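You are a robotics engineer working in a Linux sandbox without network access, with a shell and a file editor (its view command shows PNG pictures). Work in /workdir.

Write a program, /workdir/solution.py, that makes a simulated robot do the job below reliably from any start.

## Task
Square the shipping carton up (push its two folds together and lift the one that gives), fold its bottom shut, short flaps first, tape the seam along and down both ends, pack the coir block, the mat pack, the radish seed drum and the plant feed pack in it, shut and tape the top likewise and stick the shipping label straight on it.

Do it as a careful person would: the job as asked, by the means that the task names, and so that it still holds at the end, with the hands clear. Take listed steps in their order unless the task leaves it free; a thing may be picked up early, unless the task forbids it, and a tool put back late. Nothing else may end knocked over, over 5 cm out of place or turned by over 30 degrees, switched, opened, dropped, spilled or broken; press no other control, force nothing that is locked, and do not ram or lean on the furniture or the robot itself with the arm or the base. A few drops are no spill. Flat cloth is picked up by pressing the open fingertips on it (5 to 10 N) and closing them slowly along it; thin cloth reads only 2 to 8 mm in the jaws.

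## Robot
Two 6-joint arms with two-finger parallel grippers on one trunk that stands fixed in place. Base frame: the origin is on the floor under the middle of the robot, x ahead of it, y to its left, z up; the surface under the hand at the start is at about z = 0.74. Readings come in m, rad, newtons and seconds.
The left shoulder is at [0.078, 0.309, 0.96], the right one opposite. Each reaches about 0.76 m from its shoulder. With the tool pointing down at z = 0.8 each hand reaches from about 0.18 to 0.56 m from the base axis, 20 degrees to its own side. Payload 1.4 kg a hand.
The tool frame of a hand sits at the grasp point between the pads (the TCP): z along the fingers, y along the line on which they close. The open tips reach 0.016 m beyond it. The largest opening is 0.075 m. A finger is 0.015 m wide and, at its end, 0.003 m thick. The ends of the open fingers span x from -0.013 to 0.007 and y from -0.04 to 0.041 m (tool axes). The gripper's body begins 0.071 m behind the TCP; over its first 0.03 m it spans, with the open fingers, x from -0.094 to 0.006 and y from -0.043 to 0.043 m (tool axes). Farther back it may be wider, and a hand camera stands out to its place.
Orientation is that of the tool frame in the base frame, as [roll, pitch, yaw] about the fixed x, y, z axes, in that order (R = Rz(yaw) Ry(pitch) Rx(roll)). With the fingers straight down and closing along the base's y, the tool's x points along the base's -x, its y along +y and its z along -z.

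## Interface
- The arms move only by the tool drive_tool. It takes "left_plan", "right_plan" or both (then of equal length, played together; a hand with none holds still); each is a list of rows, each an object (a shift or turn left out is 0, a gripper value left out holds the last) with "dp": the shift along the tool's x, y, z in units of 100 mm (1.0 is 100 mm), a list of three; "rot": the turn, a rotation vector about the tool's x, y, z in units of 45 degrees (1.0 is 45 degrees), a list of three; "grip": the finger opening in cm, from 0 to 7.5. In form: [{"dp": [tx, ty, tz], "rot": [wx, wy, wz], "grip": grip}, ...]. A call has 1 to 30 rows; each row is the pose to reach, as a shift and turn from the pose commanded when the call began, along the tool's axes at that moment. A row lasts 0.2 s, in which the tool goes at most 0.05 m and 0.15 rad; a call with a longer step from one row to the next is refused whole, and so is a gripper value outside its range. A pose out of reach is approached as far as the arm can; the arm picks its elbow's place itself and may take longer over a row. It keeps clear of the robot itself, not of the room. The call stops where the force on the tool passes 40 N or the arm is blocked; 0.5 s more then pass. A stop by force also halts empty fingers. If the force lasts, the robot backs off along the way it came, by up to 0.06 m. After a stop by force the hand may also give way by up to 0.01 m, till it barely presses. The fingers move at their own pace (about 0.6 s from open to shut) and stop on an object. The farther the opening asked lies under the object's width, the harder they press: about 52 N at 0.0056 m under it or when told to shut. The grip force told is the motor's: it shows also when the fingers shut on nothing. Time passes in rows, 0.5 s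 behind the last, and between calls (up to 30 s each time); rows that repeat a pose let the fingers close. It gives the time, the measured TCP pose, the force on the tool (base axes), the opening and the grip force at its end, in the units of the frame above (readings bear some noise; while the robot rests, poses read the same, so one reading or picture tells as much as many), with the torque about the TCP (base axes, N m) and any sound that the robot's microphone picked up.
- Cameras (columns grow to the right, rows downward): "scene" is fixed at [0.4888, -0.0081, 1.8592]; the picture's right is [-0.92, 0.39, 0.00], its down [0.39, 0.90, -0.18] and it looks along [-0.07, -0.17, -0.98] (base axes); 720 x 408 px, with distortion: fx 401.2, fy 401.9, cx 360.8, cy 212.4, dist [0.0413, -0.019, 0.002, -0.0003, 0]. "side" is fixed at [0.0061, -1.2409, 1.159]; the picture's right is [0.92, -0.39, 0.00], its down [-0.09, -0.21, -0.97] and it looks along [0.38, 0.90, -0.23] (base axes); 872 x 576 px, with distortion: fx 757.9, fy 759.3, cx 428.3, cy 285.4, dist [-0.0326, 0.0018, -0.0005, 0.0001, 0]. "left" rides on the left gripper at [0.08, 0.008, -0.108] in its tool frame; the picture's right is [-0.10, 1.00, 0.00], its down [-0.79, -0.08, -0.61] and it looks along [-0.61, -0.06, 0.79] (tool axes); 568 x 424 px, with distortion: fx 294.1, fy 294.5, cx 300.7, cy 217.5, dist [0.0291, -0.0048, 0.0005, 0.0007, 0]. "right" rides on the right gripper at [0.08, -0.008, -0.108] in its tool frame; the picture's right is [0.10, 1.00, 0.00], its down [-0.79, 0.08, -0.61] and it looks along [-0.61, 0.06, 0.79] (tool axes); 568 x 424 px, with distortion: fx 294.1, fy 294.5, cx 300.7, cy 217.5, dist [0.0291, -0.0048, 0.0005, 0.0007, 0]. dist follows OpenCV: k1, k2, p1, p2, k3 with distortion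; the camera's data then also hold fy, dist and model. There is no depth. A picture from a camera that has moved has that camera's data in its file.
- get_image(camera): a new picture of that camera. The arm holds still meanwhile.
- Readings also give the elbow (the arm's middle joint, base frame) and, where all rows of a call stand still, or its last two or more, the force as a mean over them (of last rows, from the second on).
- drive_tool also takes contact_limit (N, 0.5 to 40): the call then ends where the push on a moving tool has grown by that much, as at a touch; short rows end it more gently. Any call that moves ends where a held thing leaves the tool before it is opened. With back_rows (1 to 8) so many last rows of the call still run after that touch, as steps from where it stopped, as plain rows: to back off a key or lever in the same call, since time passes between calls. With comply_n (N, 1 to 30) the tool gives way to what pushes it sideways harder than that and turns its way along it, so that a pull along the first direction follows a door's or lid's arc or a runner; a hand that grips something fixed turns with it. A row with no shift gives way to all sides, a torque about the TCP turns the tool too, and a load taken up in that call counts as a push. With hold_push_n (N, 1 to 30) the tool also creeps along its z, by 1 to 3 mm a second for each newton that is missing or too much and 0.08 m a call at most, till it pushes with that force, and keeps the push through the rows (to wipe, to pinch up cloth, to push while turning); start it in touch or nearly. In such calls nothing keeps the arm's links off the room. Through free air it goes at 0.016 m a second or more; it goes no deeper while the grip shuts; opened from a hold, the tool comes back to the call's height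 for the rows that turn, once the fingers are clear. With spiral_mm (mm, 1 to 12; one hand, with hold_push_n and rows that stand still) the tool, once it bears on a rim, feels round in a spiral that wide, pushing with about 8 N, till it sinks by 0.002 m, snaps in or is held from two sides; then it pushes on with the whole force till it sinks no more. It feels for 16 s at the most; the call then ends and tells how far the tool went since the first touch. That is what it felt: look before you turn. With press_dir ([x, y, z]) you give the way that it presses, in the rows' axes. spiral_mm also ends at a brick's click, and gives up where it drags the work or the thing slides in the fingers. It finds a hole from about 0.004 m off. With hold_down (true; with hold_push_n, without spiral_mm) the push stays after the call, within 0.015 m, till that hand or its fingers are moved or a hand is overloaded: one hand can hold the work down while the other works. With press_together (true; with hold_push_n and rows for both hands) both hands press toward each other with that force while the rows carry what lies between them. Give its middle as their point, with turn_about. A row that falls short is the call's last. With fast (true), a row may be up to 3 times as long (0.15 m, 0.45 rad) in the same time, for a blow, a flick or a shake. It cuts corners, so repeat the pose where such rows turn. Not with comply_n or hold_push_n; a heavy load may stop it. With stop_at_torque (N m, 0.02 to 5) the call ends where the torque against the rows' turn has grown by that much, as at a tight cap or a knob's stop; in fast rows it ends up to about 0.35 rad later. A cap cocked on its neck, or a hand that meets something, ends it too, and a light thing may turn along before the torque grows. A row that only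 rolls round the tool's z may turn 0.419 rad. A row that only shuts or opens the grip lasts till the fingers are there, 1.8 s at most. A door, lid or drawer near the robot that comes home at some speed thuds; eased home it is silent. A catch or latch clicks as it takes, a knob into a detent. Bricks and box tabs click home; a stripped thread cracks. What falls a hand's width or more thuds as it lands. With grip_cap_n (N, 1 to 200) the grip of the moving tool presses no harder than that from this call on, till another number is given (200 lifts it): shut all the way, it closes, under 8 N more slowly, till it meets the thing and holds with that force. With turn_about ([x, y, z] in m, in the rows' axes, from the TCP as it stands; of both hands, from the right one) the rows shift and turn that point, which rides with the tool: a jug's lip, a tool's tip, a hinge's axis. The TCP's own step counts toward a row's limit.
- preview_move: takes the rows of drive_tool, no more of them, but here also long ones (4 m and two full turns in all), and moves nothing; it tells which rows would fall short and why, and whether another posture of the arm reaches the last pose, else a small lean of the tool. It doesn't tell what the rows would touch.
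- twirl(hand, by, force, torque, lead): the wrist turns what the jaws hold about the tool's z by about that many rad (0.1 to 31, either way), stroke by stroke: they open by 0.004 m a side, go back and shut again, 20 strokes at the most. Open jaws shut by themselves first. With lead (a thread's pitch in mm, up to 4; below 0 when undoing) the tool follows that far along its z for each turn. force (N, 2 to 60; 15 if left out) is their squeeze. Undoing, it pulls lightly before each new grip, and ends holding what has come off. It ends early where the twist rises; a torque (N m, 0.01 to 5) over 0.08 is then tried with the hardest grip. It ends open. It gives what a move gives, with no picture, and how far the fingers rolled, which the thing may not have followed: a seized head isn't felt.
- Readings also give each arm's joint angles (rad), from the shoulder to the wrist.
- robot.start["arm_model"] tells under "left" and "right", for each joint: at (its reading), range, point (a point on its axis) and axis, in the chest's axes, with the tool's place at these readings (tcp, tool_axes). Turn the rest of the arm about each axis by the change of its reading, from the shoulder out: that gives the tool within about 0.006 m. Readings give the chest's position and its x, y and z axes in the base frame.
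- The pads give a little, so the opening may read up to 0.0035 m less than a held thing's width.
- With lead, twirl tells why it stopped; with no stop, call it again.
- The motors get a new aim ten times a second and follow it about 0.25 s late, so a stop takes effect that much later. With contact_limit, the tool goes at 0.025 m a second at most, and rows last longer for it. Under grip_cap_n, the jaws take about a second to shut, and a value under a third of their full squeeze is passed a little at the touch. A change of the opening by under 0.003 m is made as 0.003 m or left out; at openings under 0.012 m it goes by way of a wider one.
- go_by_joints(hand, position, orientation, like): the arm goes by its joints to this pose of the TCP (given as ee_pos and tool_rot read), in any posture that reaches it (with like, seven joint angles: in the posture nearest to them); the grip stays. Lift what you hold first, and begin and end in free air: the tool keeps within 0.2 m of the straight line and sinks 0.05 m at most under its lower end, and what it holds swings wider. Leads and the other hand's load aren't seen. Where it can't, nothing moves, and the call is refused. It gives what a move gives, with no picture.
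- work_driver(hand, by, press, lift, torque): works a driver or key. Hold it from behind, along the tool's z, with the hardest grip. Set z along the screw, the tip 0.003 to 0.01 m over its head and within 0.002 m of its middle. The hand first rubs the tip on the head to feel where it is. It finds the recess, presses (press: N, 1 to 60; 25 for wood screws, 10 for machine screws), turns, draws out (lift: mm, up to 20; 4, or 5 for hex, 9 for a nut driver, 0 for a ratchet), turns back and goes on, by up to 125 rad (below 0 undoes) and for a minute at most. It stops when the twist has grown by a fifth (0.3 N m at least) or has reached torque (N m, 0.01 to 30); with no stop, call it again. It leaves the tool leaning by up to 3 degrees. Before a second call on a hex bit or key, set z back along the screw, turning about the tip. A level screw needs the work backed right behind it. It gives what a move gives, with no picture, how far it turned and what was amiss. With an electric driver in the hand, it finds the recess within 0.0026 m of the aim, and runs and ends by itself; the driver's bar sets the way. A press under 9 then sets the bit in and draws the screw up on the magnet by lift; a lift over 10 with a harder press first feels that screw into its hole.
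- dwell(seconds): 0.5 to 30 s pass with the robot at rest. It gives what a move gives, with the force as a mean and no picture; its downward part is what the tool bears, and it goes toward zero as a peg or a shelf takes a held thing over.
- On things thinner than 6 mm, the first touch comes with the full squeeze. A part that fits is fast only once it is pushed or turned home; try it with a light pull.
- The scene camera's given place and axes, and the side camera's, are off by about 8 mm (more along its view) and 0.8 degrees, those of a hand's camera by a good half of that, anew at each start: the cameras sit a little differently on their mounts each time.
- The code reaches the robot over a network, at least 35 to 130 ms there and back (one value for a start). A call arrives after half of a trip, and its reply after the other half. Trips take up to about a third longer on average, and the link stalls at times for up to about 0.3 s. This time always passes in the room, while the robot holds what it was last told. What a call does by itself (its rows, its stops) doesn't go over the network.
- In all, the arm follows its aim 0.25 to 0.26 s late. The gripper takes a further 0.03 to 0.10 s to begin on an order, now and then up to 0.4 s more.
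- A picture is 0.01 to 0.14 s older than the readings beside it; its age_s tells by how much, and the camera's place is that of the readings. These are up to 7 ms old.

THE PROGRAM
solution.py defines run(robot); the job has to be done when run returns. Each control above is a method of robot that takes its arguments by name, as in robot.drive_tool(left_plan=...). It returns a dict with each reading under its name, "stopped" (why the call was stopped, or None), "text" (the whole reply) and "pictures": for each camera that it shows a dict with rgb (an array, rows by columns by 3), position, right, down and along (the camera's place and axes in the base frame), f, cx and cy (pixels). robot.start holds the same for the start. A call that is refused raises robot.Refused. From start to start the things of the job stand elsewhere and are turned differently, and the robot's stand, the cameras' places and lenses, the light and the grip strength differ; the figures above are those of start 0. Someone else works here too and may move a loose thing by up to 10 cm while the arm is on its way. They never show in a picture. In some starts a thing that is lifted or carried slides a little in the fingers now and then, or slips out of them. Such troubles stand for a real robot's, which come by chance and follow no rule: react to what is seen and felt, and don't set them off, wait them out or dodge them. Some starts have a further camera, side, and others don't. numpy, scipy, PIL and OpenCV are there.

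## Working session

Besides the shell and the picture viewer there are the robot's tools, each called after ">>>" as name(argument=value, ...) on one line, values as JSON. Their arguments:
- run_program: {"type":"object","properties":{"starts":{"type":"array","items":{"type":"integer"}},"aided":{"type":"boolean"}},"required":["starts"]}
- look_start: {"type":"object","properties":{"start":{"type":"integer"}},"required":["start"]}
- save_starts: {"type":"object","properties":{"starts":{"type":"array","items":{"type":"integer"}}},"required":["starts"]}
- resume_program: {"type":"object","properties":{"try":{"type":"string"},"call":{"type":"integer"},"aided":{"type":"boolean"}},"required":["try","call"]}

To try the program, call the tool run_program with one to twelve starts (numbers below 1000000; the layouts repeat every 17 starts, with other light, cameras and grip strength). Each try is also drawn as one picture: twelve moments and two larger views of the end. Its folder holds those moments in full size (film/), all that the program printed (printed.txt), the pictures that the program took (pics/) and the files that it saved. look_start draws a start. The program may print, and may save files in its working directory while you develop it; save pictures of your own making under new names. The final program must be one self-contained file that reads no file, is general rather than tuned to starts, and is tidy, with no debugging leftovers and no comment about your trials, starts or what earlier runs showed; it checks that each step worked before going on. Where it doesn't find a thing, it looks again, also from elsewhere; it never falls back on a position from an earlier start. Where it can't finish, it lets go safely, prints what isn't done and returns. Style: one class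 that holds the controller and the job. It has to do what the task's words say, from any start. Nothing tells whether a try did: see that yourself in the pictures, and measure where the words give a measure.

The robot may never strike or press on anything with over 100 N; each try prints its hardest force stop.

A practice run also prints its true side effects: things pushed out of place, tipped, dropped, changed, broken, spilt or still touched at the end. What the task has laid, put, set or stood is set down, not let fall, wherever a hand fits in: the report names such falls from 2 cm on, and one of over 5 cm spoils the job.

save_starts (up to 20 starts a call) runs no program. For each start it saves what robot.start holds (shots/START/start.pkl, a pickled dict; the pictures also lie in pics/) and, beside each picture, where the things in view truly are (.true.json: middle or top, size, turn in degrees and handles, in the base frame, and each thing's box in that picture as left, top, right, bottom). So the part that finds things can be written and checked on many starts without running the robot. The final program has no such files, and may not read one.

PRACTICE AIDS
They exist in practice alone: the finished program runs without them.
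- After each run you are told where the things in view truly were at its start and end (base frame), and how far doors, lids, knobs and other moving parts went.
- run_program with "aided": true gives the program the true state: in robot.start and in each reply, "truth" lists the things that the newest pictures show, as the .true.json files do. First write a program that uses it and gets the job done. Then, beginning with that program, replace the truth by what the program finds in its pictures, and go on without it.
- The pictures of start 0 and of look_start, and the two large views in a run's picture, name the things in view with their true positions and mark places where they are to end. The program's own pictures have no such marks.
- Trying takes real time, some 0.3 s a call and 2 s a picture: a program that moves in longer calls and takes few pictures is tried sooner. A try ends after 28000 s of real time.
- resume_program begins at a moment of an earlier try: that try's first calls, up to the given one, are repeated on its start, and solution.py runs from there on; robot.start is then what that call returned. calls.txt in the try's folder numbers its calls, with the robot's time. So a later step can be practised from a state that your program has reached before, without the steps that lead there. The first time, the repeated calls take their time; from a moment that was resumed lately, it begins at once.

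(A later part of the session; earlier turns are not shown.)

```bash
cd /workdir && cat src/80_job.py src/90_run.py
```

```text
    # ------------------------------------------------------------ the job

    def squaring_steps(self, goal):
        for _ in range(2):
            if not np.allclose(np.c_[goal.p, goal.R], np.c_[self.things["carton"].p, self.things["carton"].R], atol=0.005):
                self.lay_out(goal)
        if goal.angle < 68:
            self.square_up()
        self.carry_carton(-1, self.work.spot, -90)

    def closing_steps(self, work):
        self.note("carton", Record(kind="carton", angle=88, flaps={}, p=vec(*work.spot, self.table_z + HEIGHT / 2 + FLAP), R=rot(Z, -90) @ rot(X, -90)))
        for end in (-1, 1):
            self.fold_flaps()
            self.carry_carton(end, work.spot, work.yaw)
            if norm(self.things["carton"].p[:2] - work.spot) > 0.01:
                raise Trouble("the carton cannot be turned there")
            self.fold_flaps()
            self.stow("right")
            self.bear_gun(WORKING_GRASP)
            self.hold_flaps()
            self.tape_seam()
            self.unload("right")
            if end < 0:
                self.tumble(work)
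                self.tumble(work)
                self.carry_carton(1, work.spot, -90)
        gun = self.things["gun"]
        gaps = [box_distance(gun.p + GUN_BALLS[:, :3] @ gun.R.T, box) - GUN_BALLS[:, 3] for box in solid(self.things["carton"])]
        self.rehearsal.gap = min(self.rehearsal.gap, np.min(gaps) - 0.015)

    def plan_work(self):
        """Chooses where and how turned the carton is to be closed, by going through the steps in thought."""
        choices = sorted(product((0.425, 0.41, 0.44), np.arange(-0.21, 0.1, 0.03), (0, -5, 5)),
                         key=lambda c: abs(c[0] - 0.425) + abs(c[1] + 0.025) + abs(c[2]) / 250)
        self.zones["work"] = best = cheapest(lambda work: self.rehearse(Packer.closing_steps, work),
                                             [Record(spot=vec(x, y), yaw=np.clip(-21 + 100 * y, -36, -22) + turn) for x, y, turn in choices], 1.7)
        self.work = best.choice
        log('   work', self.work.spot, self.work.yaw, best.cost, best.room, best.gap, best.apart, best.why)

    def plan_squaring(self):
        """Chooses where to square the carton: where it lies if that will do, else as near there as may be."""
        carton = self.things["carton"]

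        def effort(goal):
            return norm(goal.p - carton.p) / 0.2 + abs(wrap(heading(goal.R[:, 0]) - heading(carton.R[:, 0]))) / 60

        goals = [changed(carton, p=vec(x, side * y, carton.p[2]), R=rot(Z, side * yaw))
                 for x, y, yaw, side in product((0.34, 0.37, 0.4, 0.43, 0.46), np.arange(0, 0.3, 0.04), range(80, 121, 10), (-1, 1))]
        goals = [goal for goal in goals if all(self.inside_table(goal.p + np.outer((-0.22, 0, 0.22), goal.R[:, 0])) > (0.03, 0.07, 0.03))]
        goals = [carton] + sorted((goal for goal in goals if effort(goal) > 0.2), key=effort)[:200]
        bonus = 1.5 * self.tries["sliding the carton"] + 5 * (carton.angle > 5)
        self.zones["squaring"] = best = cheapest(lambda goal: self.rehearse(Packer.squaring_steps, goal, effort(goal) / 2 or -bonus), goals, 1)
        log('   squaring', best.choice.p, heading(best.choice.R[:, 0]), effort(best.choice), best.cost, best.room, best.gap, best.apart, best.why)
        return best.choice

    def tape(self, end, reach):
        """Presses the long flaps down, tapes the seam and looks whether the strip reaches far enough down."""
        self.take_gun(WORKING_GRASP)
        self.hold_flaps()
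        if self.tape_seam():
            self.taped.add(end)
        self.stow("left", outward=20)
        self.put_down("right", self.arms["right"].load.thing)
        if self.strip_reach(self.observe(self.things["carton"])) < reach:
            self.taped.discard(end)

    def next_step(self):
        """What has to be done now, going by what was last seen: its name, the method and its arguments."""
        if any(arm.load for arm in self.arms.values()):
            return "emptying the hands", self.recover
        carton, gun, end = self.things["carton"], self.things["gun"], 1 if self.taped else -1
        part = "top" if end > 0 else "bottom"

        def angles(walls):
            return [carton.flaps.get((wall, end), 0) for wall in walls]

        def folded(walls):
            return min(angles(walls)) > (35 if walls is LONG else 66)

        if len(self.taped) < 2:
            self.zones.pop("squaring", None)
            lying = abs(carton.R[2, 2]) > 0.5 and not self.taped
            goal = self.plan_squaring() if lying else carton
            parking = self.plan_parking()
            for name in self.in_the_way():
                if push := self.plan_push(name):
                    return f"pushing the {name} nearer", self.push_nearer, name, push
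                return f"moving the {name} aside", self.relocate, name
            if parking is not gun:
                return "laying the tape gun ready", self.shift_gun, parking
            if goal is not carton:
                return "sliding the carton", self.lay_out, goal
            if lying and carton.angle < 68:
                return "squaring the carton", self.square_up, self.tries["squaring the carton"] % 3 != 1
            if end * carton.R[2, 1] < 0.5 and abs(carton.R[2, 2]) < 0.5:
                task = f"tipping the carton onto its {'end' if abs(carton.R[2, 1]) > 0.5 else 'bottom'}"
                return task, self.tumble, self.work, 90, (0, 4, -4, 7, -7)[self.tries[task] % 5]
            yaw = self.work.yaw if folded(SHORT) else -90
            astray = norm(carton.p[:2] - self.work.spot) / 0.012 + abs(wrap(heading(carton.R[:, 0]) - yaw, 180)) / 6
            setting, standing = f"setting the carton straight, {part} up", f"standing the carton {part} up at {yaw:.0f} degrees"
            taping = f"taping the {part}"
            if folded(LONG) and astray > (4 if self.tries[taping] < 2 else 1.5) and self.tries[setting] <= 2 * self.tries[standing]:
                return setting, self.tumble, self.work, 0
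            if end * carton.R[2, 1] < 0.5 or astray > (2.5 if folded(SHORT) and not folded(LONG) else 4):
                return standing, self.carry_carton, end, self.work.spot, yaw
            if max(angles(LONG)) > 7 + 2 * self.tries[f"opening the {part}"] and min(angles(SHORT)) < 15:
                return f"opening the {part}", self.spread_flaps
            for name in SLOTS:
                if name in self.things and self.in_carton(self.things[name].p):
                    self.packed[name] = self.things.pop(name)
                if name in self.things and end > 0:
                    self.zones.clear()
                    return f"packing the {name}", self.lay_flat if self.things[name].size[2] > 0.07 else self.pack, name
            if not folded(LONG):
                return f"folding the {part}'s {'long' if folded(SHORT) else 'short'} flaps", self.fold_flaps
            return taping, self.tape, end, 0.05 - 0.008 * self.tries[taping]
        if norm(gun.p - self.gun_home.p) > 0.02 or gun.R[:, 0] @ self.gun_home.R[:, 0] < cos(8):
            return "putting the tape gun back", self.shift_gun, self.gun_home
        if not self.label:
            return "sticking the label on", self.stick_label
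        return None

    def recover(self):
        """After a step has gone wrong: sets down what is still held, lets go of the carton and backs away."""
        for hand, arm in sorted(self.arms.items(), key=lambda item: not item[1].load):
            pose = self.pose(hand)
            if arm.load and self.gap(hand) < arm.load.width - 0.012:
                self.missed = arm.load.thing.kind
                self.fallen.add(self.missed)
                self.release(hand, changed(arm.load.thing, p=vec(*pose.p[:2], arm.load.thing.p[2])), 0.03)
            with suppress(Trouble):
                self.move(0.06, **{one: self.pose(one) for one in ([hand] if arm.load else SIDE)})
                if not arm.load:
                    self.unload(hand)
                    self.set_grip(hand, max(self.gap(hand), 0.015))
                self.move(0.06, **{hand: self.raised(hand, pose, 0.085 if 0.1 < pose.p[2] - self.table_z < 0.25 else 0.04)})
            if not arm.in_step:
                self.resync(hand)
            if arm.load:
                thing = arm.load.thing
                self.put_down(hand, self.free_spot(hand, thing, arm.load).place if thing.kind in GOODS else thing)
        self.stow(*sorted(SIDE, key=lambda hand: -self.aim(hand).p[2]), outward=20)

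    def do_job(self):
        try:
            self.persist("surveying the table", self.survey)
            self.mark('cal')
            self.plan_work()
            self.work_on()
            print("The carton is packed, taped and labelled.")
        except Exception as trouble:
            left = {"the bottom": -1 not in self.taped, **{f"packing the {name}": name not in self.packed for name in GOODS},
                    "the top": 1 not in self.taped, "the label": not self.label}
            print(f"Stopped, because {trouble}. Not done: {', '.join(filter(left.get, left))}.")
            log('EXC', trouble, self.where(trouble))
        self.attempt("clearing the hands", self.stow, *SIDE)

    def persist(self, task, *step):
        if not any(self.attempt(task, *step) for _ in range(3)):
            raise Trouble(f"{task} does not work")

    def attempt(self, task, method, *arguments):
        """Does one step; tells whether it went through without trouble."""
        try:
            method(*arguments)
            return True
        except Exception as trouble:
            print(f"While {task}: {trouble}.")
            log('TROUBLE', trouble if isinstance(trouble, Trouble) else 'BUG ' + repr(trouble), self.where(trouble))
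        for _ in range(3):
            self.seed += 1
            with suppress(Trouble):
                self.recover()
                break
        return False

    def work_on(self):
        while step := self.next_step():
            task, before = step[0], self.things["carton"]
            self.tries[task] += 1
            if self.tries[task] > 15:
                raise Trouble(f"{task} does not work")
            log('>>', task)
            self.attempt(*step)
            self.persist("looking at the carton", self.observe, before)
            if self.missed:
                self.persist(f"looking for the {self.missed}", self.hunt, self.missed)
                self.missed = None
            self.mark(task)


def run(robot):
    Packer(robot).do_job()
```

```bash
cd /workdir && for r in 103 106 107 108 109 110; do grep -H "check label" runs/${r}_start*/log.txt | awk '{print $1, $4, $5, $6}' | sed 's/runs.//; s/.log.txt://; s/_start/:/' ; done | awk '$2>0.76{printf "%s %s %.1f | ", $1,$3,$4}'; echo; df -h /workdir | tail -1; grep -c nudge runs/1*_start*/log.txt | grep -v ':0' | head; grep -h "   label " runs/1[01]*_start*/log.txt | awk '{printf "%s/%s ", $3,$6}'
```

```text
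103:58 [-0.001, 0.0 | 103:59 [0.003, 0.0 | 103:60 [-0.005, 0.0 | 103:61 [-0.006, 0.0 | 103:62 [-0.002, 0.0 | 103:63 [-0.007, 0.0 | 103:64 [-0.004, 0.0 | 103:65 [-0.008, 0.0 | 103:67 [-0.006, 0.0 | 103:70 [-0.005, 0.0 | 103:71 [-0.002, 0.0 | 106:72 [-0.002, 0.0 | 106:73 [-0.001, 0.0 | 106:76 [0.002, 0.0 | 106:77 [-0.003, 0.0 | 106:78 [-0.002, 0.0 | 106:79 [-0.003, 0.0 | 106:80 [-0.001, 0.0 | 106:81 [-0.003, 0.0 | 106:82 [-0.004, 0.0 | 106:84 [-0.003, 0.0 | 106:85 [0.003, 0.0 | 107:75 [0.0, 0.0 | 107:78 [-0.007, 0.0 | 107:87 [-0.001, 0.0 | 107:88 [-0.004, 0.0 | 107:90 [-0.006, 0.0 | 107:92 [-0.003, 0.0 | 107:93 [-0.002, 0.0 | 107:94 [0.0, 0.0 | 107:95 [-0.009, 0.0 | 107:96 [-0.002, 0.0 | 107:97 [-0.004, 0.0 | 108:104 [-0.002, 0.0 | 108:105 [-0.005, 0.0 | 108:106 [-0.001, 0.0 | 108:107 [-0.006, 0.0 | 108:109 [-0.003, 0.0 | 108:110 [0.005, 0.0 | 108:111 [0.004, 0.0 | 108:112 [-0.01, 0.0 | 108:113 [0.001, 0.0 | 108:89 [-0.002, 0.0 | 108:98 [0.001, 0.0 | 108:99 [-0.005, 0.0 | 109:114 [-0.001, 0.0 | 109:115 [-0.007, 0.0 | 109:116 [-0.001, 0.0 | 109:118 [-0.006, 0.0 | 109:119 [0.006, 0.0 | 109:121 [0.006, 0.0 | 109:122 [-0.005, 0.0 | 109:123 [-0.005, 0.0 | 109:124 [-0.003, 0.0 | 109:126 [-0.001, 0.0 | 109:128 [0.002, 0.0 | 109:129 [-0.009, 0.0 | 110:127 [0.005, 0.0 | 110:130 [-0.004, 0.0 | 110:131 [-0.002, 0.0 | 110:136 [0.001, 0.0 | 110:137 [-0.008, 0.0 | 110:140 [-0.004, 0.0 | 110:142 [-0.002, 0.0 | 110:143 [0.004, 0.0 | 110:146 [-0.005, 0.0 | 110:154 [-0.002, 0.0 | 110:159 [-0.004, 0.0 | 
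/dev/vda        252G   24G   58G  29% /
2.969/0.004 4.224/0.003 -0.085/0.002 5.241/0.003 -0.007/0.002 1.285/0.005 0.487/0.005 0.164/0.003 -0.071/0.003 1.285/0.005 0.68/0.004 -0.111/0.002 0.845/0.004 3.717/0.003 -0.104/0.002 6.272/0.003 -0.007/0.002 1.293/0.005 0.335/0.004 0.537/0.003 -0.071/0.003 0.545/0.005 1.763/-0.0 6.512/0.003 0.851/0.004 1.251/0.004 0.754/0.005 1.711/-0.0 2.866/0.005 -0.053/0.002 8.835/0.002 -0.111/0.002 1.285/0.005 0.763/0.004 0.614/0.003 -0.111/0.002 0.825/0.005 1.664/-0.0 4.287/0.003 -0.072/0.002 4.371/0.002 -0.037/0.002 -0.111/0.002 0.553/0.004 0.846/0.003 0.049/0.005 0.322/0.005 0.553/0.003 -0.067/0.003 0.535/0.005 0.513/0.004 1.195/0.004 -0.111/0.002 0.843/0.004 1.611/-0.0 -0.017/0.002 4.048/0.002 4.181/0.003 -0.007/0.002 0.512/0.004 0.028/0.002 0.759/0.005 -0.111/0.002 -0.111/0.002 1.846/-0.0 9.302/0.002 9.149/0.002 10.215/0.002 0.864/0.005 0.983/0.004 
```

```bash
cd /workdir && for r in 103 106 107 108 109 110; do grep -H "check label" runs/${r}_start*/log.txt | awk '$4>0.76{print $1, $(NF-2), $NF}' | sed 's/runs.//; s/.log.txt://; s/_start/:/' ; done | awk '{printf "%s %s %.1f | ", $1,$2,$3}'; echo; ./Q 110_start136 'sticking' | cut -c1-200 | grep -E "label|reach|TROUBLE" | head
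```

```text
103:58 0.026, -0.4 | 103:59 0.01, -4.7 | 103:60 0.023, 1.1 | 103:61 0.015, -2.3 | 103:62 0.026, 0.2 | 103:63 0.017, -1.0 | 103:64 0.018, 0.8 | 103:65 0.018, 0.3 | 103:67 0.022, 1.0 | 103:70 0.019, 0.7 | 103:71 0.022, 1.0 | 106:72 0.024, 0.0 | 106:73 0.024, -0.1 | 106:76 0.024, 1.7 | 106:77 0.022, 0.2 | 106:78 0.015, 0.1 | 106:79 0.021, -0.1 | 106:80 0.021, 0.3 | 106:81 0.025, 0.4 | 106:82 0.017, 0.3 | 106:84 0.024, 1.6 | 106:85 0.013, 1.5 | 107:75 0.022, 0.5 | 107:78 0.014, -0.1 | 107:87 0.02, 1.1 | 107:88 0.019, 1.4 | 107:90 0.022, 0.7 | 107:92 0.017, 0.5 | 107:93 0.021, 0.8 | 107:94 0.021, -0.3 | 107:95 0.008, -0.3 | 107:96 0.026, 0.0 | 107:97 0.016, -0.7 | 108:104 0.022, 0.8 | 108:105 0.019, 0.9 | 108:106 0.023, -1.0 | 108:107 0.02, 0.0 | 108:109 0.019, 0.1 | 108:110 0.018, -1.1 | 108:111 0.028, 1.7 | 108:112 0.017, -0.1 | 108:113 0.018, -2.5 | 108:89 0.02, -0.1 | 108:98 0.02, 0.1 | 108:99 0.024, 0.3 | 109:114 0.03, -0.6 | 109:115 0.02, -0.9 | 109:116 0.022, -0.1 | 109:118 0.027, 0.0 | 109:119 0.011, 0.7 | 109:121 0.027, -0.8 | 109:122 0.021, 0.7 | 109:123 0.027, 0.2 | 109:124 0.02, 0.6 | 109:126 0.017, 0.8 | 109:128 0.021, 0.4 | 109:129 0.014, -0.5 | 110:127 0.019, -1.3 | 110:130 0.022, 0.7 | 110:131 0.024, 0.1 | 110:136 0.018, 0.4 | 110:137 0.018, 1.3 | 110:140 0.023, 0.9 | 110:142 0.028, 1.3 | 110:143 0.024, 0.7 | 110:146 0.021, -4.7 | 110:154 0.025, 0.4 | 110:159 0.028, -1.3 | 
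>> sticking the label on
   label right .028 4.031 .272 .002 .022 .065 {'r': 'l lay_label:2122','g': 'r lay_label:2111','a': 'r set_grip:776'}
    ! right hand out of reach,approached as far as the arm can : row 1 (row 1: the arm would meet the other arm; short by .009 m and .0 rad)
TROUBLE a move was cut short: right hand out of reach,approached as far as the arm can stick_label:2099 lay_label:2125 shift:770 move:696 play:2375 play:720 send:2371 sen
    ! right hand out of reach,approached as far as the arm can : row 7 (row 7: the arm would meet the other arm; short by .013 m and .0 rad)
   check label .93589383 [.001,.018,.002] .445
== 800 sticking the label on
```

```bash
cd /workdir && cat off.py | head -80; cat /tmp/t.py | head -40
```

```text
"""offline helpers: from off import *"""
import glob,os,json,sys
os.chdir('/workdir')
exec(compile(''.join(open(f).read() for f in sorted(glob.glob('src/[0-8]*.py')))+open('dev.py').read(),'/workdir/lib.py','exec'))
os.system('rm -f v/a.png; cat src/[0-8]*.py dev.py > lib.py')
np.set_printoptions(precision=3,suppress=True,linewidth=200)
def log(*a): QUIET or print(*[np.round(x,3).tolist() if isinstance(x,(np.ndarray,float)) else x for x in a])
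def load(f):
    v,st=pickle.loads(zlib.decompress(open(f,'rb').read())); s=Packer.__new__(Packer); vars(s).update(st)
    for a in s.arms.values(): a.error=np.r_[a.error,0][:13]
    v.open=v.open.astype(np.float32); v.tints=relative_tints(v,s.table_z); v.maps={}; v.nearness=0*v.open; up(s); v.warmth=warmth(v.rgb); s.rehearsal=None
    return s,v
def views(d,cam=''): return sorted(glob.glob(f'runs/{d}/view*{cam}.pk'))
def shot(n):
    return Packer(Record(start=pickle.load(open(f'shots/{n}/start.pkl','rb'))))
def truth(n): return {t['name']:t for f in glob.glob(f'shots/{n}/pics/*.true.json') for t in json.load(open(f))['things']}
def mont(ims,cols,w,out='v/a.png'):
    ims=[cv2.resize(i,(w,int(i.shape[0]*w/i.shape[1])),interpolation=cv2.INTER_AREA if w<i.shape[1] else cv2.INTER_CUBIC) for i in ims]; h=max(i.shape[0] for i in ims)
    ims=[np.pad(i,((0,h-i.shape[0]),(0,0),(0,0))) for i in ims]; ims+=[ims[0]*0]*(-len(ims)%cols)
    cv2.imwrite(out,np.vstack([np.hstack(ims[i:i+cols]) for i in range(0,len(ims),cols)])[...,::-1])
def masked(v):
    im=v.rgb.copy(); cv2.drawContours(im,cv2.findContours(v.open.astype(np.uint8),cv2.RETR_LIST,cv2.CHAIN_APPROX_NONE)[0],-1,(0,255,255),1); return im
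def dots(im,P,col=(255,0,0),r=1):
    for p in np.reshape(P,(-1,2)): cv2.circle(im,np.round(p*16).astype(int).tolist(),int(r*16),col,-1,cv2.LINE_AA,4)
    return im
def text(im,t): cv2.putText(im,str(t),(4,22),0,0.7,(255,255,0),2); return im
def scene(n):
    """a Dev controller for a layout, filled from truth, arms stowed"""
    s=shot(n); s.__class__=Dev; T={k.replace('shipping carton ',''):t for k,t in truth(n).items()}
    s.robot=Record(T=T,fake=True); s.things={k:true_thing(T,k) for k in LOOKS if true_thing(T,k)}; s.table_z=min(t['foot_top_z'][0] for t in T.values() if 'foot_top_z' in t)
    for h in SIDE: s.arms[h].q=vec(-75*DEG,-.35,2,.9,np.pi/2,0)
    return s
SCENES=pickle.load(open('scenes.pk','rb'))
def full(n):
    s=shot(n); s.table_z,th=SCENES[n]; s.things=dict(th); s.table=s.things.pop('table')
    for h in SIDE: s.arms[h].q=vec(-75*DEG,-.35,2,.9,np.pi/2,0)
    return s
def mark(r,n):
    _,name,st,T=pickle.loads(zlib.decompress(open(glob.glob(f'runs/{r}*/mark_{n}.pk')[0],'rb').read())); s=Packer.__new__(Packer); vars(s).update(st); s.T=T; up(s); return s
def marks(r):
    import re
    return sorted(int(re.findall(r'mark_(\d+)',f)[0]) for f in glob.glob(f'runs/{r}/mark_*.pk'))
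def up(s):
    for k,t in s.things.items(): t.size=getattr(t,'size',GOODS.get(k))
    if isinstance(s.packed,set): s.packed={}
    s.fallen=getattr(s,'fallen',set()); s.moved=Counter(getattr(s,'moved',set()))
def drymark(n,text,k=0):
    b=[x for x in open(f'/tmp/dry/{n}/log.txt').read().split('\n== ')[1:] if text in x][k]
    _,name,st,T=pickle.loads(zlib.decompress(open(f'/tmp/dry/{n}/mark_{b.split()[0]}.pk','rb').read())); s=Packer.__new__(Packer); vars(s).update(st); up(s); return s
import sys; sys.path.insert(0,'/workdir')
from off import *
for n in (80,101):
    s=Dev.__new__(Dev); vars(s).update(pickle.load(open('/tmp/s134_%d.pk'%n,'rb'))); s.moved=set(s.moved)
    print(n,s.in_the_way())
    for name in GOODS:
      try:
        p=s.pinch('right',name); put=s.free_spot('right',s.things[name],p.hold); g=np.sort(s.zone_gap(lattice(solid(put.place)[0],3)))
        print(name,s.things[name].p[:2],round(p.cost,1),'->',put.place.p[:2],int(heading(put.place.R[:,0])),round(put.cost,1),round(put.room,3),round(put.gap,3),g[[0,3,6]],s.free_room(lattice(solid(put.place)[0],3),(name,)).min().round(3))
      except Trouble as t: print(name,t)
```

```bash
cd /workdir && sed -i 's/s.moved=Counter(getattr(s,.moved.,set()))/s.moved=set(getattr(s,"moved",set()))/' off.py && cat > /tmp/t2.py <<'E'
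import sys; sys.path.insert(0,'/workdir')
from off import *
import re
for r in ['110_start146','109_start129','108_start112','107_start95','107_start78','103_start61','103_start59','110_start127','108_start110']:
    L=open(f'runs/{r}/log.txt').read()
    ms=[int(m) for m in re.findall(r'== (\d+) [^\n]*\n>> sticking',L)]
    for m in ms[:2]:
        s=mark(r,m); s.rehearsal=None
        plans=sorted(s.label_plans(s.lid().at(0,0.02,CARD/2)),key=lambda p:p.cost)
        f=s.things['feeder']
        print(r,m,getattr(s,'nudged',None),f.p[:2],int(heading(f.R[:,0])),' '.join(f'{p.hand[0]}{p.cost:.1f}/{p.gap*1000:.0f}' for p in plans[:7]))
E
OMP_NUM_THREADS=1 python3 /tmp/t2.py 2>&1 | tail -20 | cut -c1-200
```

```text
110_start146 781 False [0.291 0.399] 5 l9.3/0 l10.3/8 l12.2/-7 l19.2/-21 l20.0/-22 l21.2/-21 l21.3/-25
110_start146 807 False [0.291 0.4  ] 5 l9.1/1 l10.2/8 l12.1/-7 l19.2/-21 l20.0/-22 l21.2/-25 l21.2/-21
109_start129 825 False [0.293 0.399] 5 l10.0/-0 l12.6/-8 l13.6/-12 l14.3/-13 l14.9/-12 l16.9/-16 l17.6/-14
109_start129 858 True [0.29  0.432] 4 l4.0/16 l5.1/23 l6.7/2 l12.0/-9 l13.5/-12 l15.8/-12 l20.5/-18
108_start112 741 False [0.285 0.401] 5 l10.8/-2 l15.6/-13 l16.2/-16 l16.6/-17 l17.5/-17 r20.7/-14 l21.1/-20
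108_start112 770 True [0.283 0.436] 5 l4.4/15 l5.4/6 l5.5/23 l11.2/-8 l16.1/-16 l16.9/-15 l21.4/-20
107_start95 724 False [0.293 0.399] 4 l8.8/1 l10.1/9 l12.1/-7 l20.7/-23 l21.6/-25 l21.7/-25 r22.3/-14
107_start78 770 False [0.288 0.397] 6 l13.3/-6 l14.6/-11 l14.8/-14 l15.0/-15 l15.0/-13 l15.5/-13 r16.7/-7
107_start78 799 True [0.284 0.428] 5 l5.6/10 l6.5/16 l8.4/-2 l15.3/-15 l15.5/-16 l18.9/-18 l20.8/-19
103_start61 770 False [0.287 0.4  ] 6 l11.5/-4 l12.9/1 l14.5/-12 l15.1/-14 l15.6/-15 l15.7/-13 l17.6/-18
103_start61 800 True [0.284 0.435] 6 l4.7/13 l5.2/20 l6.5/3 l13.0/-11 l15.3/-15 l17.3/-15 l21.7/-20
103_start59 813 False [0.144 0.57 ] 67 l4.2/28 l4.4/24 l4.6/12 l4.8/21 l6.4/4 l8.7/20 l9.4/-4
110_start127 750 False [0.145 0.571] 66 l4.2/29 l4.4/25 l4.8/12 l4.9/20 l6.2/5 l8.4/20 l9.5/-3
108_start110 736 False [0.148 0.568] 67 l4.3/26 l4.7/22 l5.4/17 l5.6/9 l7.3/2 l8.4/20 l10.6/-6
```

```bash
cd /workdir && python3 - <<'E'
from ed import *
sub("not any(plan.gap > 0.003 for plan in plans):","(not plans or plans[0].gap < 0.004):")
E
grep -n "self.nudged and" src/78_label.py
./mk - && export OMP_NUM_THREADS=1 && (time ./dry.py 15) 2>&1 | tail -8 | cut -c1-200
```

```text
52:        if not self.nudged and (not plans or plans[0].gap < 0.004):
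The carton is packed, taped and labelled.
15 428 25 steps DONE real 164 cpu 164 clock 857.0

real	2m44.610s
user	2m43.982s
sys	0m0.562s
```

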